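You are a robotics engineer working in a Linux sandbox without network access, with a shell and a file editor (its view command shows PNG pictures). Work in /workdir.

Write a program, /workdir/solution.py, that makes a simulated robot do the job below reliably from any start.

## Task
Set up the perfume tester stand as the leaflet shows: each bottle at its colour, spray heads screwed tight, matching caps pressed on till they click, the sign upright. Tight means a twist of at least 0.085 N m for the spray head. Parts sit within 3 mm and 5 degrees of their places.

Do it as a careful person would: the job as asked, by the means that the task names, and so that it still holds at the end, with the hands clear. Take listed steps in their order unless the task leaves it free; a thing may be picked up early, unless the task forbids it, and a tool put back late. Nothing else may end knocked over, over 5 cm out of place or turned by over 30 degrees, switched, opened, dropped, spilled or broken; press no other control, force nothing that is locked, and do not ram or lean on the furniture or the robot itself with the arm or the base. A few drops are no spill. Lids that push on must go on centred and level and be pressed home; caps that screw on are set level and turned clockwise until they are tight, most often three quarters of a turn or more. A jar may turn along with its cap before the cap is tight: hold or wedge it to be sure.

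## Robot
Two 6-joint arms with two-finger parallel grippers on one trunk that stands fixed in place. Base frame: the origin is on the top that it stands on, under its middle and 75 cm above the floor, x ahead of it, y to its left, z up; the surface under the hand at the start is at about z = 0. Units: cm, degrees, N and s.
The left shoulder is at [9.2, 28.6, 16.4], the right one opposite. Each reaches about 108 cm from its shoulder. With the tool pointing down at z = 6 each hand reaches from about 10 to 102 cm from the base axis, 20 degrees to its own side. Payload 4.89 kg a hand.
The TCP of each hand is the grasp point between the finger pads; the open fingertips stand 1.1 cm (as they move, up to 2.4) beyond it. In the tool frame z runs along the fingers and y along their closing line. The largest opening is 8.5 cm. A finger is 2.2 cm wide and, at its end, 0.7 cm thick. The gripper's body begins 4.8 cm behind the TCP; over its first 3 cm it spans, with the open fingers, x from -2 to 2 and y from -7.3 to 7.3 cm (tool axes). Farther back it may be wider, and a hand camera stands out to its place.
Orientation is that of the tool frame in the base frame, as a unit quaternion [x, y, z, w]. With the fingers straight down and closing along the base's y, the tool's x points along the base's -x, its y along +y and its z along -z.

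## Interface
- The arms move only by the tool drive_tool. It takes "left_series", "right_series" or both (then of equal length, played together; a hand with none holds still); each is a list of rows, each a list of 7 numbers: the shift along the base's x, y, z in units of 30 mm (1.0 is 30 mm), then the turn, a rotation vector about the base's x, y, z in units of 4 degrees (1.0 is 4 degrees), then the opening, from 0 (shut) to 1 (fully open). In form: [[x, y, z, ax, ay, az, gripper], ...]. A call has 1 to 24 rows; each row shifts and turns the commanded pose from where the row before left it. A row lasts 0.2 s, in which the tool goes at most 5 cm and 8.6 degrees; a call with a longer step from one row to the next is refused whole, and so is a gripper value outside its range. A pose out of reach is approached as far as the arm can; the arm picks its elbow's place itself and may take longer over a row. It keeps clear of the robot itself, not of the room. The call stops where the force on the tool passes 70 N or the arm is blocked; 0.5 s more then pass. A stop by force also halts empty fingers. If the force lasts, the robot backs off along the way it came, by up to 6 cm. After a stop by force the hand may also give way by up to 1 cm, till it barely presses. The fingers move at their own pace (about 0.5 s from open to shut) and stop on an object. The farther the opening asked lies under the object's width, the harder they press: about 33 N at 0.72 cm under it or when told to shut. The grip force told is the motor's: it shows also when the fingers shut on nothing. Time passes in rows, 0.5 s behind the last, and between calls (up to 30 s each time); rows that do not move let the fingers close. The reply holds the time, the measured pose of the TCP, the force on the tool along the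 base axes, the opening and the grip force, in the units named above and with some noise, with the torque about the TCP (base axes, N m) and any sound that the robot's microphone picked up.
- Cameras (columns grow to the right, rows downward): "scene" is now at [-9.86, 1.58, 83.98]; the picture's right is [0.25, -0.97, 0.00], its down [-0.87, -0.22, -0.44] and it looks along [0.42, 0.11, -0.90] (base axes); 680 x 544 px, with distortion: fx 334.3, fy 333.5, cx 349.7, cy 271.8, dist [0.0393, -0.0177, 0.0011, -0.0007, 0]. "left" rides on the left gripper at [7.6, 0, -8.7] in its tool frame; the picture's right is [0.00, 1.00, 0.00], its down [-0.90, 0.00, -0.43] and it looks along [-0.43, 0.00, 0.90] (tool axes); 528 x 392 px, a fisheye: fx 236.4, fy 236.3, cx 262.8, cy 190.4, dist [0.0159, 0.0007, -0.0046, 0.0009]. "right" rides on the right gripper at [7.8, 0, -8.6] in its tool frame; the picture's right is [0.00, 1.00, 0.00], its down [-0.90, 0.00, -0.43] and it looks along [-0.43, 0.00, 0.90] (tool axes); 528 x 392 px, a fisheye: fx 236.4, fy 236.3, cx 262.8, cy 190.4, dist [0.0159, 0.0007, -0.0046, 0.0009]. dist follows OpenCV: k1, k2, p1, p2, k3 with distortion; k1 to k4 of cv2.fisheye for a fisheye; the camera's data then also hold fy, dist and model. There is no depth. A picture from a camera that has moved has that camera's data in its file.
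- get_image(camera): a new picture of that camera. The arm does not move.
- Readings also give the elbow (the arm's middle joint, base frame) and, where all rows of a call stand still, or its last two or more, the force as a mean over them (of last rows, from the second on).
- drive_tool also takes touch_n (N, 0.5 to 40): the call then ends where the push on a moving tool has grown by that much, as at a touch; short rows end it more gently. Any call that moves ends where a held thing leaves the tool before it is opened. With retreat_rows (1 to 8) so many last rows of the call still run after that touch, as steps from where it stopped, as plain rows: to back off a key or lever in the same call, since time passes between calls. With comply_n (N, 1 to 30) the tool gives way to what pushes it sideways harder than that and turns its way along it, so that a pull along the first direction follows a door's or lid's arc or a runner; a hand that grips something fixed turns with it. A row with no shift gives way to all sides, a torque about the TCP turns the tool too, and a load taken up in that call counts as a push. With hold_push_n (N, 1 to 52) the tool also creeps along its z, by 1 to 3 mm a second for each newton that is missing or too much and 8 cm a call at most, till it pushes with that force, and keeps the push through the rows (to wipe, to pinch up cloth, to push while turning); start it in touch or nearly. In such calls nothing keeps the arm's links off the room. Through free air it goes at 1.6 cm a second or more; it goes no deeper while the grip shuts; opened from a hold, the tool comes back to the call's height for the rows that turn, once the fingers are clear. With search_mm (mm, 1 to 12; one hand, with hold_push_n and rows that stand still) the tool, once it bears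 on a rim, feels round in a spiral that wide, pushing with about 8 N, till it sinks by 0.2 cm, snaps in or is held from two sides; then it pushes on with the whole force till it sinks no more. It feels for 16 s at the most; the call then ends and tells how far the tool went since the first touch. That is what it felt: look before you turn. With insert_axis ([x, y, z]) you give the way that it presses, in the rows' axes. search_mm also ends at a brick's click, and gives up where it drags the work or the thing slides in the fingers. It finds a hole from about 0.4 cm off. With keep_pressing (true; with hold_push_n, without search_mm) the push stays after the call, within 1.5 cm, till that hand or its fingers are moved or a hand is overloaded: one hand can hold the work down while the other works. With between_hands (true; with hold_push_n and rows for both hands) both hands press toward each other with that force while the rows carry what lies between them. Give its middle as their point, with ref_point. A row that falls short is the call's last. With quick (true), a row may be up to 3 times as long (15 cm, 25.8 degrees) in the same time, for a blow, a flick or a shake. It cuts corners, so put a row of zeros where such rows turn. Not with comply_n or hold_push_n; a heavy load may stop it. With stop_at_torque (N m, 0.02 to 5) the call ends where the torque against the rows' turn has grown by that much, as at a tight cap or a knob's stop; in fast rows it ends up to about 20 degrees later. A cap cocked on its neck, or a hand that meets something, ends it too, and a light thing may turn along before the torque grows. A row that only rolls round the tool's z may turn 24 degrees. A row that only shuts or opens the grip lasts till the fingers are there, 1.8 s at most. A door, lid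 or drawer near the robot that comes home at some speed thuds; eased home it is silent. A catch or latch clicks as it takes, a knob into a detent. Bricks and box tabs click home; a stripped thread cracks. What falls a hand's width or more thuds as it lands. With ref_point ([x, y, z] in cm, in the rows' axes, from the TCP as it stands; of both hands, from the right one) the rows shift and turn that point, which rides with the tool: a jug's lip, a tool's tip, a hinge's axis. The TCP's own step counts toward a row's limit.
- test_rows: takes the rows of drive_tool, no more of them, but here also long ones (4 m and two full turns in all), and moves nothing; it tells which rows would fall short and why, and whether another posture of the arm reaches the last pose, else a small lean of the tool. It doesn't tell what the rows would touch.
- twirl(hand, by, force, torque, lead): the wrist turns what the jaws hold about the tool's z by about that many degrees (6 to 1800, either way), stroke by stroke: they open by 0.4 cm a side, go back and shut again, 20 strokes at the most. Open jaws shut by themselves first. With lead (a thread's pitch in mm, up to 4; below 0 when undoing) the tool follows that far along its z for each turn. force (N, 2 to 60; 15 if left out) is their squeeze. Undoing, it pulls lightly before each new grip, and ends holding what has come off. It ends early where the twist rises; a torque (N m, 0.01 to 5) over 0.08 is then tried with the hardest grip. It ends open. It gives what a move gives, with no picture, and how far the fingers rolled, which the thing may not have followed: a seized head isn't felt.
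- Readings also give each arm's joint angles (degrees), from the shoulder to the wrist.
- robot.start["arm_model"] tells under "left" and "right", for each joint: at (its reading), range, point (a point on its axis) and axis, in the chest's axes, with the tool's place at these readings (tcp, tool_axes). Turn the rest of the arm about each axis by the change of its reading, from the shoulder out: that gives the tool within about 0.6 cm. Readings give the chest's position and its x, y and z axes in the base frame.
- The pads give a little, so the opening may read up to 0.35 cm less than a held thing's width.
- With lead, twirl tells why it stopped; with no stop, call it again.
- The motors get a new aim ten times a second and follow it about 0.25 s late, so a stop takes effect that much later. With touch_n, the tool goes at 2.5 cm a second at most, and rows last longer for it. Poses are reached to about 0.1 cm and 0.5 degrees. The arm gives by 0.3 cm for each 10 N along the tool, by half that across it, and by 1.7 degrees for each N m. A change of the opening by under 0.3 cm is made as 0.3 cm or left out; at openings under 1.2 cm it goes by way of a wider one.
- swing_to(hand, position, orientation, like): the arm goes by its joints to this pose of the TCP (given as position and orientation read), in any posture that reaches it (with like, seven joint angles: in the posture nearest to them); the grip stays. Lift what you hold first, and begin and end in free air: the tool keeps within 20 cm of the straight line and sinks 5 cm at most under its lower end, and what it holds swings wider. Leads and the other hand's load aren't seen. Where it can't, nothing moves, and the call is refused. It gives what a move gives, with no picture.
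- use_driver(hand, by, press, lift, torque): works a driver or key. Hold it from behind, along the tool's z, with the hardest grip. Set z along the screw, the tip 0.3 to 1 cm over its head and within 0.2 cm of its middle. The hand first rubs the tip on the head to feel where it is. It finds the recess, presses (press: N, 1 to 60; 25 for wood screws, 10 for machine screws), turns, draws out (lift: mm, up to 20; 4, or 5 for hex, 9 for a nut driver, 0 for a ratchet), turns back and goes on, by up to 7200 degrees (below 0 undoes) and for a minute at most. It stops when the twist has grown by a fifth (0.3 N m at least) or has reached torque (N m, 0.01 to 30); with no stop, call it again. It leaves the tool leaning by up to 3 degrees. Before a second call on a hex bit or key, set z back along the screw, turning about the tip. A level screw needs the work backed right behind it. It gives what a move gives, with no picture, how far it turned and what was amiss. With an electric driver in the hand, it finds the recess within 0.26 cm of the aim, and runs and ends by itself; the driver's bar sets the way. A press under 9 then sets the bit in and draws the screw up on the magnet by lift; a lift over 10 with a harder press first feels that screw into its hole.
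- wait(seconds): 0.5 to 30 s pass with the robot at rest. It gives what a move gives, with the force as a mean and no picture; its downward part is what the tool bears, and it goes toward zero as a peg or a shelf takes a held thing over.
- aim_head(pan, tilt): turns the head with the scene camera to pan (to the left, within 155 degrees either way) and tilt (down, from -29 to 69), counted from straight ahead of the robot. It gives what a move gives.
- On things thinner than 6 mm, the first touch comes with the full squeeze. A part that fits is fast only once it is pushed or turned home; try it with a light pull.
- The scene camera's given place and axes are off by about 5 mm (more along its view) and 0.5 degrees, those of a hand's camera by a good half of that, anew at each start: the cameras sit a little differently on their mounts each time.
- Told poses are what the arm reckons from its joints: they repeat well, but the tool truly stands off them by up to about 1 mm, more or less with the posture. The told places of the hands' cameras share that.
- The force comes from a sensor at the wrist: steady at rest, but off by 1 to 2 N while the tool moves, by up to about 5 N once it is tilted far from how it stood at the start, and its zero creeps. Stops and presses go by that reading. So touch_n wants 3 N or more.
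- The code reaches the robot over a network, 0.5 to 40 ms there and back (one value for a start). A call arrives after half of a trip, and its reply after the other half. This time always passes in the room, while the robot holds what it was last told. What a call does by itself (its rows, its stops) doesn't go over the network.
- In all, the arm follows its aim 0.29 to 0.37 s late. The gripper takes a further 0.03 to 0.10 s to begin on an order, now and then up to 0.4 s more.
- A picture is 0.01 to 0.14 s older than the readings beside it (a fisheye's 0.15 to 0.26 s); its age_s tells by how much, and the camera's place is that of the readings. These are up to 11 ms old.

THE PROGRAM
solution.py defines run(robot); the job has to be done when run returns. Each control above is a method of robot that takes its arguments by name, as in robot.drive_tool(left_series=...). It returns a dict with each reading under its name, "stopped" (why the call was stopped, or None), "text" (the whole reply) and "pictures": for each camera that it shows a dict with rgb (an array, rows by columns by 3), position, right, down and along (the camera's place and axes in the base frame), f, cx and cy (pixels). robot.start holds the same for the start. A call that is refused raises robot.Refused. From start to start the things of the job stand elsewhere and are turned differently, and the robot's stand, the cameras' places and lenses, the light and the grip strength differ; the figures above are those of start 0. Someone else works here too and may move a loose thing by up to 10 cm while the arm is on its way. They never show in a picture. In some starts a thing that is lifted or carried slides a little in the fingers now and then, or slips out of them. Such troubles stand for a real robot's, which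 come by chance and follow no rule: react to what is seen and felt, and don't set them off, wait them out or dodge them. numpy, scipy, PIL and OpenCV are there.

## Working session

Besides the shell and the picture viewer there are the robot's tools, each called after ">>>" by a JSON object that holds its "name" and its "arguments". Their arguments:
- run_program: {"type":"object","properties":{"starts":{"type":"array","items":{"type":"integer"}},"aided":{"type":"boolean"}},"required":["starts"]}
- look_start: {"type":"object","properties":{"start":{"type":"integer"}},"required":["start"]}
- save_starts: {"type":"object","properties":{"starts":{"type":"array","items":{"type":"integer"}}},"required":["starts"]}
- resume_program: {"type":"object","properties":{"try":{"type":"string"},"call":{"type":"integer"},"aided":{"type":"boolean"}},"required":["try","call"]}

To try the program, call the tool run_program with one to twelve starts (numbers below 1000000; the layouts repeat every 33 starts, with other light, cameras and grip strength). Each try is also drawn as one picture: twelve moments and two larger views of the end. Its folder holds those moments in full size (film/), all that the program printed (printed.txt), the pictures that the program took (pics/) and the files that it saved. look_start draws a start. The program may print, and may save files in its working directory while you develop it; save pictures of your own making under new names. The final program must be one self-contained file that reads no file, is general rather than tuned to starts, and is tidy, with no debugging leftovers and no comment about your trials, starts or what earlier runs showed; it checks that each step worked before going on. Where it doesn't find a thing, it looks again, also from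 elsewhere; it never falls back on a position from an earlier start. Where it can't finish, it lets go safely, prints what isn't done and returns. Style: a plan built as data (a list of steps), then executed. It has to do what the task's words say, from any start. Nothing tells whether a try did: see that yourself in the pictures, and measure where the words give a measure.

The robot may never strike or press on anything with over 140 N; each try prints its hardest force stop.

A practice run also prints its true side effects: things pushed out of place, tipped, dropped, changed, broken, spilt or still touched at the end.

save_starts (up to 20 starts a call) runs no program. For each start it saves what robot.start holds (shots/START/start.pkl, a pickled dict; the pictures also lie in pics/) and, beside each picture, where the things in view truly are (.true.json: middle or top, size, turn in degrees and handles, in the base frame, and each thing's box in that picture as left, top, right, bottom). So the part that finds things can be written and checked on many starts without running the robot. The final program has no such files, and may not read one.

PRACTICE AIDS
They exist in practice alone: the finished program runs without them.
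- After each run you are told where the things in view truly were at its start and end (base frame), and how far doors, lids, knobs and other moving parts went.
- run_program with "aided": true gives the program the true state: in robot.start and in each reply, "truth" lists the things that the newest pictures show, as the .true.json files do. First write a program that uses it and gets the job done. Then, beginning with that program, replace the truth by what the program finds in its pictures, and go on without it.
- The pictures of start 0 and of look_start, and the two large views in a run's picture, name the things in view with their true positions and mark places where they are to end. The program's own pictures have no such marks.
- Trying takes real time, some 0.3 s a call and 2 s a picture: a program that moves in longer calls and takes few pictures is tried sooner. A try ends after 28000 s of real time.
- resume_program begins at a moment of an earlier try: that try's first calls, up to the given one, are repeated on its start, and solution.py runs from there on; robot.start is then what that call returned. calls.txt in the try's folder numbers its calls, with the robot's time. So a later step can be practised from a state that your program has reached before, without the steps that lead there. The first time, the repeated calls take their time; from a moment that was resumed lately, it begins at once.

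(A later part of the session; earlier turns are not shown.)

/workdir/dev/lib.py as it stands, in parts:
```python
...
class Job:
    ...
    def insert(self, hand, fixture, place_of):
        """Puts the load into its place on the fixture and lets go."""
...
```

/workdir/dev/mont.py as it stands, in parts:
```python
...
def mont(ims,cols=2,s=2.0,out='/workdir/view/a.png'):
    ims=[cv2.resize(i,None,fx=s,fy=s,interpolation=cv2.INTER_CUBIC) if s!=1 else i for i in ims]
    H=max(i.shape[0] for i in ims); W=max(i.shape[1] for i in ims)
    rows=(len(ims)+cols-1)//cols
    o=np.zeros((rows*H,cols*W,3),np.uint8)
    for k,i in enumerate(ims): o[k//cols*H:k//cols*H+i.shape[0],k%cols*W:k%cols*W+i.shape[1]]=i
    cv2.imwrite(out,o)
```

>>> {"name": "run_program", "arguments": {"starts": [4027,4028,4031,4034,4060,4037,4040,4043,4093,4046,4049,4052]}}

```text
start 4027: the program ran to its end; ended at 1020 s after 382 calls; force stops 0; side effects: none; picture: runs/040_start4027/film.png
truly, at the start (base frame, cm): tester stand middle [29.1, -10.3, 1.8], turned -105.0 degrees; pink rose tester middle [28.0, 20.4, 4.6], turned -90.0 degrees; yellow lemon tester middle [29.2, 44.1, 1.8], turned -87.0 degrees; blue ocean tester middle [31.4, 12.3, 4.6], turned 12.0 degrees; green mint tester middle [29.4, 26.0, 4.6], turned 65.0 degrees; scent sign middle [40.6, 31.0, 8.3], turned -90.0 degrees; spray head middle [34.0, 38.4, 4.8], turned -101.0 degrees; pink tester cap middle [21.5, 26.4, 2.7], turned 81.0 degrees; spray head middle [34.8, 27.6, 5.0], turned -90.0 degrees; yellow tester cap middle [20.2, 6.1, 1.6], turned -171.0 degrees; spray head middle [34.8, 20.4, 5.0], turned -90.0 degrees; blue tester cap middle [22.8, 38.4, 2.7], turned -180.0 degrees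; spray head middle [37.3, 10.8, 2.0], turned 147.0 degrees; green tester cap middle [19.8, 19.2, 2.7], turned 57.0 degrees; tester stand leaflet middle [55.3, 16.0, 13.3], turned -89.0 degrees; perfume bottle trigger middle [66.2, -13.8, 2.9], turned to -0.0 degrees (shut 0.0, open 16.0)
truly, at the end (base frame, cm): tester stand middle [29.1, -10.3, 1.8], turned -105.0 degrees; pink rose tester middle [30.3, -0.7, 5.0], turned -13.0 degrees; yellow lemon tester middle [28.8, -6.9, 5.0], turned -105.0 degrees; blue ocean tester middle [27.2, -13.0, 5.0], turned -105.0 degrees; green mint tester middle [25.5, -19.3, 5.0], turned -15.0 degrees; scent sign middle [33.2, -11.4, 9.1], turned -105.0 degrees; pink tester cap middle [30.3, -0.7, 9.3], turned 48.0 degrees; yellow tester cap middle [28.8, -6.9, 9.3], turned -61.0 degrees; blue tester cap middle [27.2, -13.0, 9.3], turned -48.0 degrees; green tester cap middle [25.5, -19.3, 9.3], turned 27.0 degrees; tester stand leaflet middle [55.3, 16.0, 13.3], turned -89.0 degrees; folded sweatshirt middle [87.4, 28.6, 13.8], turned -101.0 degrees
truly, parts that move: perfume bottle trigger turns from 0 (shut) to 16 (open) degrees: -0 at the start, -0 to -0 on the way, -0 at the end
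The tester stand is set up.

start 4028: the program ran to its end; ended at 1114 s after 428 calls; force stops 0; side effects: none; picture: runs/040_start4028/film.png
truly, at the start (base frame, cm): tester stand middle [30.4, -9.5, 1.8], turned -95.0 degrees; pink rose tester middle [26.6, 20.6, 4.6], turned -84.0 degrees; yellow lemon tester middle [26.2, 44.9, 1.8], turned -164.0 degrees; blue ocean tester middle [28.0, 13.2, 4.6], turned -90.0 degrees; green mint tester middle [31.0, 31.0, 4.6], turned -145.0 degrees; scent sign middle [40.6, 31.0, 8.3], turned -90.0 degrees; spray head middle [34.2, 44.5, 1.2], turned -24.0 degrees; pink tester cap middle [21.8, 31.4, 2.7], turned -94.0 degrees; spray head middle [31.6, 25.2, 2.0], turned -6.0 degrees; yellow tester cap middle [21.3, 13.2, 2.7], turned -90.0 degrees; spray head middle [34.8, 20.4, 5.0], turned -90.0 degrees; blue tester cap middle [21.1, 42.9, 1.6], turned 18.0 degrees; spray head middle [37.6, 14.7, 2.0], turned 5.0 degrees; green tester cap middle [21.3, 20.4, 2.7], turned -90.0 degrees; tester stand leaflet middle [56.2, 22.1, 13.3], turned -92.0 degrees; perfume bottle trigger middle [66.2, -13.8, 2.9], turned to -0.0 degrees (shut 0.0, open 16.0)
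truly, at the end (base frame, cm): tester stand middle [30.4, -9.5, 1.8], turned -95.0 degrees; pink rose tester middle [30.0, 0.2, 5.0], turned -94.0 degrees; yellow lemon tester middle [29.5, -6.2, 5.0], turned -4.0 degrees; blue ocean tester middle [28.9, -12.6, 5.0], turned 176.0 degrees; green mint tester middle [28.4, -19.0, 5.0], turned 86.0 degrees; scent sign middle [34.6, -9.9, 9.1], turned -95.0 degrees; pink tester cap middle [30.0, 0.2, 9.3], turned -114.0 degrees; yellow tester cap middle [29.5, -6.2, 9.3], turned -96.0 degrees; blue tester cap middle [28.9, -12.6, 9.3], turned -164.0 degrees; green tester cap middle [28.4, -19.0, 9.3], turned -126.0 degrees; tester stand leaflet middle [56.2, 22.1, 13.3], turned -92.0 degrees; folded sweatshirt middle [87.4, 28.6, 13.8], turned -101.0 degrees
truly, parts that move: perfume bottle trigger turns from 0 (shut) to 16 (open) degrees: -0 at the start, -0 to -0 on the way, -0 at the end
The tester stand is set up.

start 4031: the program ran to its end; ended at 1128 s after 448 calls; force stops 0; side effects: none; picture: runs/040_start4031/film.png
truly, at the start (base frame, cm): tester stand middle [25.9, -12.2, 1.8], turned 33.0 degrees; pink rose tester middle [28.0, 20.4, 4.6], turned -90.0 degrees; yellow lemon tester middle [28.0, 34.8, 4.6], turned -90.0 degrees; blue ocean tester middle [28.0, 13.2, 4.6], turned -90.0 degrees; green mint tester middle [28.0, 27.6, 4.6], turned -90.0 degrees; scent sign middle [40.5, 31.0, 8.3], turned -90.0 degrees; spray head middle [34.8, 34.8, 5.0], turned -90.0 degrees; pink tester cap middle [21.3, 27.6, 2.7], turned -90.0 degrees; spray head middle [34.8, 27.6, 5.0], turned -90.0 degrees; yellow tester cap middle [22.4, 6.2, 1.6], turned 7.0 degrees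; spray head middle [31.3, 22.8, 2.0], turned 5.0 degrees; spray head middle [37.7, 8.3, 1.2], turned -5.0 degrees; green tester cap middle [19.5, 20.7, 2.7], turned -148.0 degrees; perfume bottle trigger middle [66.2, -13.8, 2.9], turned to -0.0 degrees (shut 0.0, open 16.0); perfume spray bottle middle [62.9, -20.7, 2.9], turned 173.0 degrees; folded sweatshirt middle [87.4, 28.6, 13.8], turned -101.0 degrees
truly, at the end (base frame, cm): tester stand middle [25.9, -12.2, 1.8], turned 33.0 degrees; pink rose tester middle [18.5, -18.4, 5.0], turned -147.0 degrees; yellow lemon tester middle [23.8, -14.9, 5.0], turned -146.0 degrees; blue ocean tester middle [29.3, -11.5, 5.0], turned -147.0 degrees; green mint tester middle [34.7, -8.0, 5.0], turned -147.0 degrees; scent sign middle [23.5, -8.5, 9.1], turned 33.0 degrees; pink tester cap middle [18.5, -18.4, 9.3], turned -135.0 degrees; yellow tester cap middle [23.8, -14.9, 9.3], turned 119.0 degrees; blue tester cap middle [29.3, -11.5, 9.3], turned -63.0 degrees; green tester cap middle [34.7, -8.0, 9.3], turned -167.0 degrees; tester stand leaflet middle [54.8, 16.5, 13.3], turned -90.0 degrees; folded sweatshirt middle [87.4, 28.6, 13.8], turned -101.0 degrees
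truly, parts that move: perfume bottle trigger turns from 0 (shut) to 16 (open) degrees: -0 at the start, -0 to -0 on the way, -0 at the end
seat the blue cap: the blue cap isn't where it was
The tester stand is set up.

start 4034: the program ran to its end; ended at 1065 s after 424 calls; force stops 0; side effects: none; picture: runs/040_start4034/film.png
truly, at the start (base frame, cm): tester stand middle [27.1, -12.0, 1.8], turned -166.0 degrees; pink rose tester middle [28.0, 20.4, 4.6], turned -90.0 degrees; yellow lemon tester middle [27.8, 37.9, 4.6], turned 139.0 degrees; blue ocean tester middle [25.4, 3.9, 1.8], turned 153.0 degrees; green mint tester middle [28.0, 27.6, 4.6], turned -90.0 degrees; scent sign middle [40.5, 31.0, 8.3], turned -90.0 degrees; spray head middle [34.8, 34.8, 5.0], turned -90.0 degrees; pink tester cap middle [21.3, 27.6, 2.7], turned -90.0 degrees; spray head middle [32.2, 25.5, 2.0], turned 0.0 degrees; yellow tester cap middle [20.1, 11.7, 2.7], turned -69.0 degrees; spray head middle [34.8, 20.4, 5.0], turned -90.0 degrees; blue tester cap middle [21.3, 34.8, 2.7], turned -90.0 degrees; spray head middle [36.0, 1.2, 1.2], turned 98.0 degrees; green tester cap middle [21.3, 20.4, 2.7], turned -90.0 degrees; folded sweatshirt middle [87.4, 28.6, 13.8], turned -101.0 degrees; tester stand leaflet middle [56.1, 17.2, 13.3], turned -91.0 degrees
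truly, at the end (base frame, cm): tester stand middle [27.1, -12.0, 1.8], turned -166.0 degrees; pink rose tester middle [36.1, -8.5, 5.0], turned -165.0 degrees; yellow lemon tester middle [29.9, -10.1, 5.0], turned 104.0 degrees; blue ocean tester middle [23.7, -11.6, 5.0], turned 105.0 degrees; green mint tester middle [17.5, -13.1, 5.0], turned -166.0 degrees; scent sign middle [28.1, -16.2, 9.1], turned -166.0 degrees; pink tester cap middle [36.1, -8.5, 9.3], turned -134.0 degrees; yellow tester cap middle [29.9, -10.1, 9.3], turned -64.0 degrees; blue tester cap middle [23.7, -11.6, 9.3], turned -154.0 degrees; green tester cap middle [17.5, -13.1, 9.3], turned -129.0 degrees; tester stand leaflet middle [56.1, 17.2, 13.3], turned -91.0 degrees; folded sweatshirt middle [87.4, 28.6, 13.8], turned -101.0 degrees
truly, parts that move: perfume bottle trigger turns from 0 (shut) to 16 (open) degrees: -0 at the start, -0 to -0 on the way, -0 at the end
seat the pink bottle: the pink bottle slipped out of the fingers
seat the blue cap: the blue cap slipped out of the fingers
The tester stand is set up.

start 4060: the program ran to its end; ended at 1024 s after 397 calls; force stops 0; side effects: none; picture: runs/040_start4060/film.png
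truly, at the start (base frame, cm): tester stand middle [29.1, -10.3, 1.8], turned -105.0 degrees; pink rose tester middle [28.0, 20.4, 4.6], turned -90.0 degrees; yellow lemon tester middle [29.2, 44.1, 1.8], turned -87.0 degrees; blue ocean tester middle [31.4, 12.3, 4.6], turned 12.0 degrees; green mint tester middle [29.4, 26.0, 4.6], turned 65.0 degrees; scent sign middle [40.6, 31.0, 8.3], turned -90.0 degrees; spray head middle [34.0, 38.4, 4.8], turned -101.0 degrees; pink tester cap middle [21.5, 26.4, 2.7], turned 81.0 degrees; spray head middle [34.8, 27.6, 5.0], turned -90.0 degrees; yellow tester cap middle [20.2, 6.1, 1.6], turned -171.0 degrees; spray head middle [34.8, 20.4, 5.0], turned -90.0 degrees; blue tester cap middle [22.8, 38.4, 2.7], turned -180.0 degrees; spray head middle [37.3, 10.8, 2.0], turned 147.0 degrees; green tester cap middle [19.8, 19.2, 2.7], turned 57.0 degrees; perfume bottle trigger middle [66.2, -13.8, 2.9], turned to -0.0 degrees (shut 0.0, open 16.0); perfume spray bottle middle [62.9, -20.7, 2.9], turned 173.0 degrees
truly, at the end (base frame, cm): tester stand middle [29.1, -10.3, 1.8], turned -105.0 degrees; pink rose tester middle [30.3, -0.7, 5.0], turned -14.0 degrees; yellow lemon tester middle [28.7, -6.9, 5.0], turned -15.0 degrees; blue ocean tester middle [27.1, -13.1, 5.0], turned -104.0 degrees; green mint tester middle [25.6, -19.3, 5.0], turned -15.0 degrees; scent sign middle [33.4, -11.4, 9.1], turned -105.0 degrees; pink tester cap middle [30.4, -0.7, 9.4], turned 40.0 degrees; yellow tester cap middle [28.7, -6.9, 9.3], turned -63.0 degrees; blue tester cap middle [27.1, -13.1, 9.3], turned 150.0 degrees; green tester cap middle [25.6, -19.3, 9.3], turned 33.0 degrees; tester stand leaflet middle [55.3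, 16.0, 13.3], turned -89.0 degrees; folded sweatshirt middle [87.4, 28.6, 13.8], turned -101.0 degrees
truly, parts that move: perfume bottle trigger turns from 0 (shut) to 16 (open) degrees: -0 at the start, -0 to -0 on the way, -0 at the end
seat the green spray head: the spray head slipped out of the fingers
The tester stand is set up.

start 4037: the program ran to its end; ended at 1462 s after 605 calls; force stops 0; side effects: none; picture: runs/040_start4037/film.png
truly, at the start (base frame, cm): tester stand middle [29.8, -13.9, 1.8], turned 5.0 degrees; pink rose tester middle [28.0, 20.4, 4.6], turned -90.0 degrees; yellow lemon tester middle [28.0, 34.8, 4.6], turned -90.0 degrees; blue ocean tester middle [27.8, 7.7, 3.8], turned -90.0 degrees; green mint tester middle [28.0, 27.6, 4.6], turned -90.0 degrees; scent sign middle [40.5, 31.0, 8.3], turned -90.0 degrees; spray head middle [34.8, 34.8, 5.0], turned -90.0 degrees; pink tester cap middle [21.3, 27.6, 2.7], turned -90.0 degrees; spray head middle [37.5, 28.0, 2.0], turned -175.0 degrees; yellow tester cap middle [21.3, 13.2, 2.7], turned -90.0 degrees; spray head middle [37.6, 20.9, 2.0], turned 158.0 degrees; blue tester cap middle [21.3, 34.8, 2.7], turned -90.0 degrees; spray head middle [37.6, 6.4, 1.1], turned -144.0 degrees; green tester cap middle [21.3, 20.4, 2.7], turned -90.0 degrees; tester stand leaflet middle [55.9, 18.9, 13.3], turned -90.0 degrees; perfume bottle trigger middle [66.2, -13.8, 2.9], turned to -0.0 degrees (shut 0.0, open 16.0)
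truly, at the end (base frame, cm): tester stand middle [29.8, -13.9, 1.8], turned 5.0 degrees; pink rose tester middle [20.3, -15.8, 5.0], turned -176.0 degrees; yellow lemon tester middle [26.7, -15.3, 5.0], turned -84.0 degrees; blue ocean tester middle [33.1, -14.8, 5.0], turned -84.0 degrees; green mint tester middle [39.5, -14.3, 5.0], turned -84.0 degrees; scent sign middle [29.5, -9.6, 9.1], turned 5.0 degrees; pink tester cap middle [20.3, -15.8, 9.3], turned -160.0 degrees; yellow tester cap middle [26.7, -15.3, 9.3], turned -115.0 degrees; blue tester cap middle [33.1, -14.8, 9.3], turned 53.0 degrees; green tester cap middle [39.5, -14.3, 9.3], turned -106.0 degrees; tester stand leaflet middle [55.9, 18.9, 13.3], turned -90.0 degrees
truly, parts that move: perfume bottle trigger turns from 0 (shut) to 16 (open) degrees: -0 at the start, -0 to -0 on the way, -0 at the end
seat the blue spray head: the spray head isn't where it was
seat the sign: the sign won't go into its place
seat the sign: the sign won't go into its place
seat the sign: the sign won't go into its place
The tester stand is set up.

start 4040: the program ran to its end; ended at 1091 s after 399 calls; force stops 0; side effects: none; picture: runs/040_start4040/film.png
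truly, at the start (base frame, cm): tester stand middle [25.9, -9.4, 1.8], turned 47.0 degrees; pink rose tester middle [28.0, 20.4, 4.6], turned -90.0 degrees; yellow lemon tester middle [28.0, 34.8, 4.6], turned -90.0 degrees; blue ocean tester middle [29.3, 13.9, 4.6], turned 135.0 degrees; green mint tester middle [28.0, 27.6, 4.6], turned -90.0 degrees; scent sign middle [40.5, 31.0, 8.3], turned -90.0 degrees; spray head middle [37.4, 36.9, 2.0], turned 1.0 degrees; pink tester cap middle [21.3, 27.6, 2.7], turned -90.0 degrees; spray head middle [34.8, 27.6, 5.0], turned -90.0 degrees; yellow tester cap middle [19.4, 6.2, 1.6], turned -5.0 degrees; spray head middle [38.4, 19.0, 2.0], turned 162.0 degrees; blue tester cap middle [21.3, 34.8, 2.7], turned -90.0 degrees; spray head middle [38.1, 2.7, 1.2], turned 92.0 degrees; green tester cap middle [20.4, 19.8, 2.7], turned -88.0 degrees; tester stand leaflet middle [55.4, 22.9, 13.3], turned -90.0 degrees; tester parts board middle [30.5, 24.0, 2.9], turned -90.0 degrees
truly, at the end (base frame, cm): tester stand middle [25.9, -9.4, 1.8], turned 47.0 degrees; pink rose tester middle [20.2, -17.3, 5.0], turned -42.0 degrees; yellow lemon tester middle [24.6, -12.6, 5.0], turned -133.0 degrees; blue ocean tester middle [29.0, -7.9, 5.0], turned 137.0 degrees; green mint tester middle [33.3, -3.2, 5.0], turned -133.0 degrees; scent sign middle [22.7, -6.5, 9.1], turned 47.0 degrees; pink tester cap middle [20.2, -17.3, 9.3], turned -137.0 degrees; yellow tester cap middle [24.6, -12.6, 9.3], turned 123.0 degrees; blue tester cap middle [29.0, -7.9, 9.3], turned 58.0 degrees; green tester cap middle [33.3, -3.2, 9.3], turned -100.0 degrees; tester stand leaflet middle [55.4, 22.9, 13.3], turned -90.0 degrees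; folded sweatshirt middle [87.4, 28.6, 13.8], turned -101.0 degrees
truly, parts that move: perfume bottle trigger turns from 0 (shut) to 16 (open) degrees: -0 at the start, -0 to -0 on the way, -0 at the end
The tester stand is set up.

start 4043: the program ran to its end; ended at 1098 s after 404 calls; force stops 0; side effects: none; picture: runs/040_start4043/film.png
truly, at the start (base frame, cm): tester stand middle [31.7, -8.1, 1.8], turned -52.0 degrees; pink rose tester middle [28.0, 20.4, 4.6], turned -90.0 degrees; yellow lemon tester middle [28.3, 44.6, 1.8], turned -169.0 degrees; blue ocean tester middle [28.0, 11.5, 4.6], turned 159.0 degrees; green mint tester middle [25.6, 27.2, 4.6], turned -25.0 degrees; scent sign middle [40.5, 31.0, 8.3], turned -90.0 degrees; spray head middle [36.0, 40.3, 1.2], turned -149.0 degrees; pink tester cap middle [21.7, 34.0, 2.7], turned 6.0 degrees; spray head middle [36.5, 30.6, 5.0], turned 146.0 degrees; yellow tester cap middle [19.1, 13.6, 2.7], turned -1.0 degrees; spray head middle [34.8, 20.4, 5.0], turned -90.0 degrees; blue tester cap middle [21.2, 43.0, 1.6], turned 163.0 degrees; spray head middle [37.5, 13.6, 2.0], turned -176.0 degrees; green tester cap middle [21.3, 20.4, 2.7], turned -90.0 degrees; tester stand leaflet middle [56.0, 15.0, 13.3], turned -90.0 degrees; perfume bottle trigger middle [66.2, -13.8, 2.9], turned to -0.0 degrees (shut 0.0, open 16.0)
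truly, at the end (base frame, cm): tester stand middle [31.7, -8.1, 1.8], turned -52.0 degrees; pink rose tester middle [24.9, -1.2, 5.0], turned -141.0 degrees; yellow lemon tester middle [28.8, -6.3, 5.0], turned -52.0 degrees; blue ocean tester middle [32.7, -11.4, 5.0], turned 128.0 degrees; green mint tester middle [36.6, -16.5, 5.0], turned -51.0 degrees; scent sign middle [35.3, -5.3, 9.1], turned -52.0 degrees; pink tester cap middle [24.9, -1.2, 9.3], turned -8.0 degrees; yellow tester cap middle [28.8, -6.3, 9.3], turned -9.0 degrees; blue tester cap middle [32.7, -11.4, 9.3], turned 85.0 degrees; green tester cap middle [36.6, -16.5, 9.3], turned -119.0 degrees; tester stand leaflet middle [56.0, 15.0, 13.3], turned -90.0 degrees
truly, parts that move: perfume bottle trigger turns from 0 (shut) to 16 (open) degrees: -0 at the start, -0 to -0 on the way, -0 at the end
The tester stand is set up.

start 4093: the program ran to its end; ended at 1019 s after 382 calls; force stops 0; side effects: none; picture: runs/040_start4093/film.png
truly, at the start (base frame, cm): tester stand middle [29.1, -10.3, 1.8], turned -105.0 degrees; pink rose tester middle [28.0, 20.4, 4.6], turned -90.0 degrees; yellow lemon tester middle [29.2, 44.1, 1.8], turned -87.0 degrees; blue ocean tester middle [31.4, 12.3, 4.6], turned 12.0 degrees; green mint tester middle [29.4, 26.0, 4.6], turned 65.0 degrees; scent sign middle [40.6, 31.0, 8.3], turned -90.0 degrees; spray head middle [34.0, 38.4, 4.8], turned -101.0 degrees; pink tester cap middle [21.5, 26.4, 2.7], turned 81.0 degrees; spray head middle [34.8, 27.6, 5.0], turned -90.0 degrees; yellow tester cap middle [20.2, 6.1, 1.6], turned -171.0 degrees; spray head middle [34.8, 20.4, 5.0], turned -90.0 degrees; blue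 tester cap middle [22.8, 38.4, 2.7], turned -180.0 degrees; spray head middle [37.3, 10.8, 2.0], turned 147.0 degrees; green tester cap middle [19.8, 19.2, 2.7], turned 57.0 degrees; perfume bottle trigger middle [66.2, -13.8, 2.9], turned to -0.0 degrees (shut 0.0, open 16.0); tester stand leaflet middle [55.3, 16.0, 13.3], turned -89.0 degrees
truly, at the end (base frame, cm): tester stand middle [29.1, -10.3, 1.8], turned -105.0 degrees; pink rose tester middle [30.3, -0.7, 5.0], turned -13.0 degrees; yellow lemon tester middle [28.7, -6.9, 5.0], turned 166.0 degrees; blue ocean tester middle [27.1, -13.1, 5.0], turned -105.0 degrees; green mint tester middle [25.5, -19.3, 5.0], turned -14.0 degrees; scent sign middle [33.2, -11.3, 9.1], turned -105.0 degrees; pink tester cap middle [30.3, -0.7, 9.3], turned 41.0 degrees; yellow tester cap middle [28.7, -6.9, 9.3], turned -105.0 degrees; blue tester cap middle [27.1, -13.1, 9.3], turned -43.0 degrees; green tester cap middle [25.5, -19.3, 9.3], turned 26.0 degrees; tester stand leaflet middle [55.3, 16.0, 13.3], turned -89.0 degrees
truly, parts that move: perfume bottle trigger turns from 0 (shut) to 16 (open) degrees: -0 at the start, -0 to -0 on the way, -0 at the end
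The tester stand is set up.

start 4046: the program ran to its end; ended at 1235 s after 498 calls; force stops 0; side effects: none; picture: runs/040_start4046/film.png
truly, at the start (base frame, cm): tester stand middle [26.2, -9.7, 1.8], turned 162.0 degrees; pink rose tester middle [27.6, 20.4, 4.6], turned -88.0 degrees; yellow lemon tester middle [25.9, 44.5, 1.8], turned -159.0 degrees; blue ocean tester middle [27.9, 13.2, 4.6], turned -88.0 degrees; green mint tester middle [27.3, 27.5, 4.6], turned -88.0 degrees; scent sign middle [39.6, 31.5, 8.3], turned -88.0 degrees; spray head middle [36.4, 36.2, 2.0], turned 166.0 degrees; pink tester cap middle [20.6, 27.3, 2.7], turned -88.0 degrees; spray head middle [34.1, 27.8, 5.0], turned -88.0 degrees; yellow tester cap middle [21.4, 9.8, 2.7], turned -30.0 degrees; spray head middle [36.9, 22.1, 2.0], turned 12.0 degrees; blue tester cap middle [20.7, 32.4, 2.7], turned -76.0 degrees; spray head middle [35.9, 6.2, 1.2], turned 89.0 degrees; green tester cap middle [20.9, 20.1, 2.7], turned -88.0 degrees; perfume bottle trigger middle [66.2, -13.8, 2.9], turned to -0.0 degrees (shut 0.0, open 16.0); perfume spray bottle middle [62.9, -20.7, 2.9], turned 173.0 degrees
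truly, at the end (base frame, cm): tester stand middle [26.2, -9.7, 1.8], turned 162.0 degrees; pink rose tester middle [35.7, -11.5, 5.0], turned -108.0 degrees; yellow lemon tester middle [29.6, -9.5, 5.0], turned -17.0 degrees; blue ocean tester middle [23.5, -7.6, 5.0], turned -107.0 degrees; green mint tester middle [17.4, -5.6, 5.0], turned -107.0 degrees; scent sign middle [24.8, -14.0, 9.1], turned 162.0 degrees; pink tester cap middle [35.7, -11.5, 9.3], turned -72.0 degrees; yellow tester cap middle [29.6, -9.5, 9.3], turned -32.0 degrees; blue tester cap middle [23.5, -7.6, 9.3], turned -93.0 degrees; green tester cap middle [17.4, -5.6, 9.3], turned -127.0 degrees; tester stand leaflet middle [55.2, 18.4, 13.3], turned -91.0 degrees; folded sweatshirt middle [87.4, 28.6, 13.8], turned -101.0 degrees
truly, parts that move: perfume bottle trigger turns from 0 (shut) to 16 (open) degrees: -0 at the start, -0 to -0 on the way, -0 at the end
seat the yellow spray head: the fingers shut to 0.0 cm on the spray head
The tester stand is set up.

start 4049: the program ran to its end; ended at 1504 s after 551 calls; force stops 0; side effects: none; picture: runs/040_start4049/film.png
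truly, at the start (base frame, cm): tester stand middle [23.3, -10.5, 1.8], turned -10.0 degrees; pink rose tester middle [28.0, 20.4, 4.6], turned -90.0 degrees; yellow lemon tester middle [29.7, 44.7, 1.8], turned 65.0 degrees; blue ocean tester middle [28.0, 13.2, 4.6], turned -90.0 degrees; green mint tester middle [28.0, 27.6, 4.6], turned -90.0 degrees; scent sign middle [40.6, 31.0, 8.3], turned -90.0 degrees; spray head middle [35.2, 41.7, 1.2], turned -67.0 degrees; pink tester cap middle [21.3, 27.6, 2.7], turned -90.0 degrees; spray head middle [34.8, 27.6, 5.0], turned -90.0 degrees; yellow tester cap middle [20.6, 10.4, 2.7], turned 7.0 degrees; spray head middle [32.1, 18.8, 2.0], turned -4.0 degrees; blue tester cap middle [21.3, 34.8, 2.7], turned -90.0 degrees; spray head middle [31.7, 12.4, 2.0], turned -21.0 degrees; green tester cap middle [21.3, 20.4, 2.7], turned -90.0 degrees; tester stand leaflet middle [55.8, 16.1, 13.3], turned -88.0 degrees; perfume bottle trigger middle [66.2, -13.8, 2.9], turned to -0.0 degrees (shut 0.0, open 16.0)
truly, at the end (base frame, cm): tester stand middle [23.3, -10.4, 1.8], turned -10.0 degrees; pink rose tester middle [13.7, -9.9, 5.0], turned 171.0 degrees; yellow lemon tester middle [20.0, -11.0, 5.0], turned -101.0 degrees; blue ocean tester middle [26.3, -12.2, 5.0], turned -100.0 degrees; green mint tester middle [32.6, -13.4, 5.0], turned -100.0 degrees; scent sign middle [24.1, -6.3, 9.1], turned -10.0 degrees; pink tester cap middle [13.7, -9.9, 9.3], turned -157.0 degrees; yellow tester cap middle [20.0, -11.0, 9.3], turned 1.0 degrees; blue tester cap middle [26.3, -12.2, 9.3], turned 54.0 degrees; green tester cap middle [32.6, -13.4, 9.3], turned -124.0 degrees; tester stand leaflet middle [55.8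, 16.1, 13.3], turned -88.0 degrees; folded sweatshirt middle [87.4, 28.6, 13.8], turned -101.0 degrees
truly, parts that move: perfume bottle trigger turns from 0 (shut) to 16 (open) degrees: -0 at the start, -0 to -0 on the way, -0 at the end
seat the green bottle: the green bottle slipped out of the fingers
seat the yellow spray head: the fingers shut to 0.0 cm on the spray head
seat the yellow spray head: the spray head slipped out of the fingers
tighten the green spray head: the spray head hasn't gone onto its thread
The tester stand is set up.

start 4052: the program ran to its end; ended at 1029 s after 378 calls; force stops 0; side effects: none; picture: runs/040_start4052/film.png
truly, at the start (base frame, cm): tester stand middle [27.0, -8.0, 1.8], turned -90.0 degrees; pink rose tester middle [28.0, 20.4, 4.6], turned -90.0 degrees; yellow lemon tester middle [28.0, 34.8, 4.6], turned -90.0 degrees; blue ocean tester middle [28.0, 13.2, 4.6], turned -90.0 degrees; green mint tester middle [28.0, 27.6, 4.6], turned -90.0 degrees; scent sign middle [40.5, 31.0, 8.3], turned -90.0 degrees; spray head middle [36.9, 41.1, 1.2], turned 82.0 degrees; pink tester cap middle [21.0, 25.7, 2.7], turned -166.0 degrees; spray head middle [34.8, 27.6, 5.0], turned -90.0 degrees; yellow tester cap middle [20.6, 10.6, 2.7], turned 103.0 degrees; spray head middle [32.3, 21.9, 2.0], turned -12.0 degrees; blue tester cap middle [21.3, 34.8, 2.7], turned -90.0 degrees; spray head middle [37.5, 3.0, 1.2], turned 91.0 degrees; green tester cap middle [21.7, 19.4, 2.7], turned -166.0 degrees; perfume bottle trigger middle [66.2, -13.8, 2.9], turned to -0.0 degrees (shut 0.0, open 16.0); perfume spray bottle middle [62.9, -20.7, 2.9], turned 173.0 degrees
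truly, at the end (base frame, cm): tester stand middle [27.0, -8.0, 1.8], turned -90.0 degrees; pink rose tester middle [25.8, 1.6, 5.0], turned -180.0 degrees; yellow lemon tester middle [25.8, -4.8, 5.0], turned 180.0 degrees; blue ocean tester middle [25.8, -11.2, 5.0], turned -179.0 degrees; green mint tester middle [25.8, -17.6, 5.0], turned -180.0 degrees; scent sign middle [31.5, -8.0, 9.1], turned -90.0 degrees; pink tester cap middle [25.8, 1.6, 9.3], turned 155.0 degrees; yellow tester cap middle [25.8, -4.8, 9.3], turned 96.0 degrees; blue tester cap middle [25.8, -11.2, 9.3], turned -104.0 degrees; green tester cap middle [25.8, -17.6, 9.3], turned 154.0 degrees; tester stand leaflet middle [54.7, 17.2, 13.3], turned -89.0 degrees
truly, parts that move: perfume bottle trigger turns from 0 (shut) to 16 (open) degrees: -0 at the start, -0 to -0 on the way, -0 at the end
The tester stand is set up.
```

```bash
cd /workdir && cat > dev/check040.py <<'E'
import numpy as np
R = {
4027:((29.1,-10.3,-105),[(30.3,-0.7,-13),(28.8,-6.9,-105),(27.2,-13.0,-105),(25.5,-19.3,-15)],(33.2,-11.4)),
4028:((30.4,-9.5,-95),[(30.0,0.2,-94),(29.5,-6.2,-4),(28.9,-12.6,176),(28.4,-19.0,86)],(34.6,-9.9)),
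4031:((25.9,-12.2,33),[(18.5,-18.4,-147),(23.8,-14.9,-146),(29.3,-11.5,-147),(34.7,-8.0,-147)],(23.5,-8.5)),
4034:((27.1,-12.0,-166),[(36.1,-8.5,-165),(29.9,-10.1,104),(23.7,-11.6,105),(17.5,-13.1,-166)],(28.1,-16.2)),
4060:((29.1,-10.3,-105),[(30.3,-0.7,-14),(28.7,-6.9,-15),(27.1,-13.1,-104),(25.6,-19.3,-15)],(33.4,-11.4)),
4037:((29.8,-13.9,5),[(20.3,-15.8,-176),(26.7,-15.3,-84),(33.1,-14.8,-84),(39.5,-14.3,-84)],(29.5,-9.6)),
4040:((25.9,-9.4,47),[(20.2,-17.3,-42),(24.6,-12.6,-133),(29.0,-7.9,137),(33.3,-3.2,-133)],(22.7,-6.5)),
4043:((31.7,-8.1,-52),[(24.9,-1.2,-141),(28.8,-6.3,-52),(32.7,-11.4,128),(36.6,-16.5,-51)],(35.3,-5.3)),
4093:((29.1,-10.3,-105),[(30.3,-0.7,-13),(28.7,-6.9,166),(27.1,-13.1,-105),(25.5,-19.3,-14)],(33.2,-11.3)),
4046:((26.2,-9.7,162),[(35.7,-11.5,-108),(29.6,-9.5,-17),(23.5,-7.6,-107),(17.4,-5.6,-107)],(24.8,-14.0)),
4049:((23.3,-10.4,-10),[(13.7,-9.9,171),(20.0,-11.0,-101),(26.3,-12.2,-100),(32.6,-13.4,-100)],(24.1,-6.3)),
4052:((27.0,-8.0,-90),[(25.8,1.6,-180),(25.8,-4.8,180),(25.8,-11.2,-179),(25.8,-17.6,-180)],(31.5,-8.0)),
}
for s,(st,bs,sg) in R.items():
    a=np.radians(st[2]); Rm=np.array([[np.cos(a),-np.sin(a)],[np.sin(a),np.cos(a)]])
    loc=lambda p:Rm.T@(np.array(p[:2])-st[:2])
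    e=[np.linalg.norm(loc(b)-((i-1.5)*6.4,-1.2))*10 for i,b in enumerate(bs)]
    t=[(b[2]-st[2]+45)%90-45 for b in bs]
    print(s,np.round(e,1),t,'sign',np.round((loc(sg)-(0,4.4))*10,1))
E
python dev/check040.py; for s in 4037 4060 4049; do echo == $s; cat runs/040_start$s/printed.txt; ls runs/040_start$s; done; cat dev/mont.py
```

```text
4027 [1.3 0.3 1.2 0.6] [2, 0, 0, 0] sign [ 0.  -1.6]
4028 [0.5 0.2 0.3 0.5] [1, 1, 1, 1] sign [ 0.3 -1.8]
4031 [0.4 0.9 0.7 1. ] [0, 1, 0, 0] sign [0.  0.1]
4034 [0.3 0.4 0.1 0.6] [1, 0, 1, 0] sign [ 0.5 -0.8]
4060 [1.3 0.7 0.2 1.5] [1, 0, 1, 0] sign [-0.5  0.4]
4037 [1.4 0.8 0.2 0.5] [-1, 1, 1, 1] sign [ 0.8 -0.9]
4040 [0.7 0.4 0.5 0.2] [1, 0, 0, 0] sign [-0.6 -0.8]
4043 [0.9 0.2 0.5 1.2] [1, 0, 0, 1] sign [0.1 1.6]
4093 [1.3 0.7 0.2 0.6] [2, 1, 0, 1] sign [-1.  -1.8]
4046 [0.3 0.5 0.4 0.4] [0, 1, 1, 1] sign [0.  1.2]
4049 [0.6 0.7 0.8 1.6] [1, -1, 0, 0] sign [ 0.8 -2.2]
4052 [0. 0. 0. 0.] [0, 0, 1, 0] sign [0. 1.]
== 4037
seat the blue spray head: the spray head isn't where it was
seat the sign: the sign won't go into its place
seat the sign: the sign won't go into its place
seat the sign: the sign won't go into its place
The tester stand is set up.
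calls.txt
film
film.png
pics
printed.txt
solution.py
== 4060
seat the green spray head: the spray head slipped out of the fingers
The tester stand is set up.
calls.txt
film
film.png
pics
printed.txt
solution.py
== 4049
seat the green bottle: the green bottle slipped out of the fingers
seat the yellow spray head: the fingers shut to 0.0 cm on the spray head
seat the yellow spray head: the spray head slipped out of the fingers
tighten the green spray head: the spray head hasn't gone onto its thread
The tester stand is set up.
calls.txt
film
film.png
pics
printed.txt
solution.py
import cv2,sys,numpy as np
def mont(ims,cols=2,s=2.0,out='/workdir/view/a.png'):
    ims=[cv2.resize(i,None,fx=s,fy=s,interpolation=cv2.INTER_CUBIC) if s!=1 else i for i in ims]
    H=max(i.shape[0] for i in ims); W=max(i.shape[1] for i in ims)
    rows=(len(ims)+cols-1)//cols
    o=np.zeros((rows*H,cols*W,3),np.uint8)
    for k,i in enumerate(ims): o[k//cols*H:k//cols*H+i.shape[0],k%cols*W:k%cols*W+i.shape[1]]=i
    cv2.imwrite(out,o)
```

```bash
cd /workdir && for s in 4027 4028 4031 4034 4060 4037 4040 4043 4093 4046 4049 4052; do echo "$s clicks: $(grep -ci click runs/040_start$s/calls.txt) thuds: $(grep -ci thud runs/040_start$s/calls.txt)"; done; head -5 runs/040_start4060/calls.txt | cut -c1-300; tail -130 runs/040_start4037/calls.txt | cut -c1-200 | head -60
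```

```text
4027 clicks: 0 thuds: 0
4028 clicks: 0 thuds: 0
4031 clicks: 0 thuds: 0
4034 clicks: 0 thuds: 0
4060 clicks: 0 thuds: 0
4037 clicks: 0 thuds: 0
4040 clicks: 0 thuds: 0
4043 clicks: 0 thuds: 0
4093 clicks: 0 thuds: 0
4046 clicks: 0 thuds: 0
4049 clicks: 0 thuds: 0
4052 clicks: 0 thuds: 0
1 1.1 s drive_tool
2 6.4 s drive_tool
3 8.8 s drive_tool
4 9.9 s drive_tool
5 11.4 s drive_tool
476 1232.3 s drive_tool
477 1236.1 s drive_tool
478 1236.2 s get_image
479 1238.3 s drive_tool
480 1238.3 s get_image
481 1240.6 s drive_tool
482 1240.6 s get_image
483 1242.9 s drive_tool
484 1243.0 s get_image
485 1245.1 s drive_tool
486 1245.1 s get_image
487 1247.6 s drive_tool
488 1247.6 s get_image
489 1250.3 s drive_tool
490 1250.4 s get_image
491 1255.1 s drive_tool
492 1255.1 s get_image
493 1257.0 s drive_tool
494 1260.1 s drive_tool
495 1261.1 s drive_tool
496 1263.2 s drive_tool
497 1264.5 s drive_tool
498 1269.7 s drive_tool
499 1274.5 s drive_tool
500 1274.6 s get_image
501 1275.7 s drive_tool
502 1276.7 s drive_tool
503 1280.2 s drive_tool
504 1282.1 s drive_tool
505 1282.9 s drive_tool
506 1284.4 s drive_tool
507 1288.8 s drive_tool
508 1290.3 s drive_tool
509 1291.6 s drive_tool
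510 1292.6 s drive_tool
511 1295.1 s drive_tool
512 1295.1 s get_image
513 1296.2 s drive_tool
514 1297.2 s drive_tool
515 1300.7 s drive_tool
516 1302.6 s drive_tool
517 1303.4 s drive_tool
518 1304.8 s drive_tool
519 1309.3 s drive_tool
520 1310.8 s drive_tool
521 1312.0 s drive_tool
522 1313.1 s drive_tool
523 1315.3 s drive_tool
524 1315.3 s get_image
525 1316.5 s drive_tool
526 1317.5 s drive_tool
527 1321.0 s drive_tool
528 1322.8 s drive_tool
529 1323.7 s drive_tool
530 1325.1 s drive_tool
531 1329.5 s drive_tool
532 1331.0 s drive_tool
533 1332.2 s drive_tool
534 1333.3 s drive_tool
535 1335.5 s drive_tool
```

```bash
cd /workdir && cat > /tmp/m.py <<'E'
import sys,glob,cv2
sys.path.insert(0,'dev')
from mont import mont
ims=[]
for s in (4027,4028,4031,4034,4060,4037,4040,4043,4093,4046,4049,4052):
    f=sorted(glob.glob(f'runs/040_start{s}/pics/*_left.png'))[-4]
    i=cv2.imread(f)[20:280,130:400].copy()
    cv2.putText(i,str(s),(4,14),0,0.5,(0,0,255),1)
    ims.append(i)
mont(ims,cols=4,s=1.5)
E
python /tmp/m.py; ls runs/040_start4037/pics/*.png | tail -50 | xargs -n1 basename | tr '\n' ' '
```

```text
357_left.png 366_left.png 374_left.png 380_left.png 389_left.png 398_left.png 410_left.png 422_left.png 438_left.png 451_left.png 453_left.png 455_left.png 458_left.png 460_left.png 462_left.png 464_left.png 466_left.png 474_left.png 486_left.png 499_left.png 514_left.png 528_left.png 530_left.png 532_left.png 534_left.png 536_left.png 538_left.png 540_left.png 542_left.png 550_left.png 563_left.png 575_left.png 590_left.png 604_left.png 606_left.png 608_left.png 610_left.png 612_left.png 614_left.png 616_left.png 618_left.png 626_left.png 640_left.png 645_left.png 647_left.png 649_left.png 651_left.png 653_left.png 655_left.png 657_left.png 
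```

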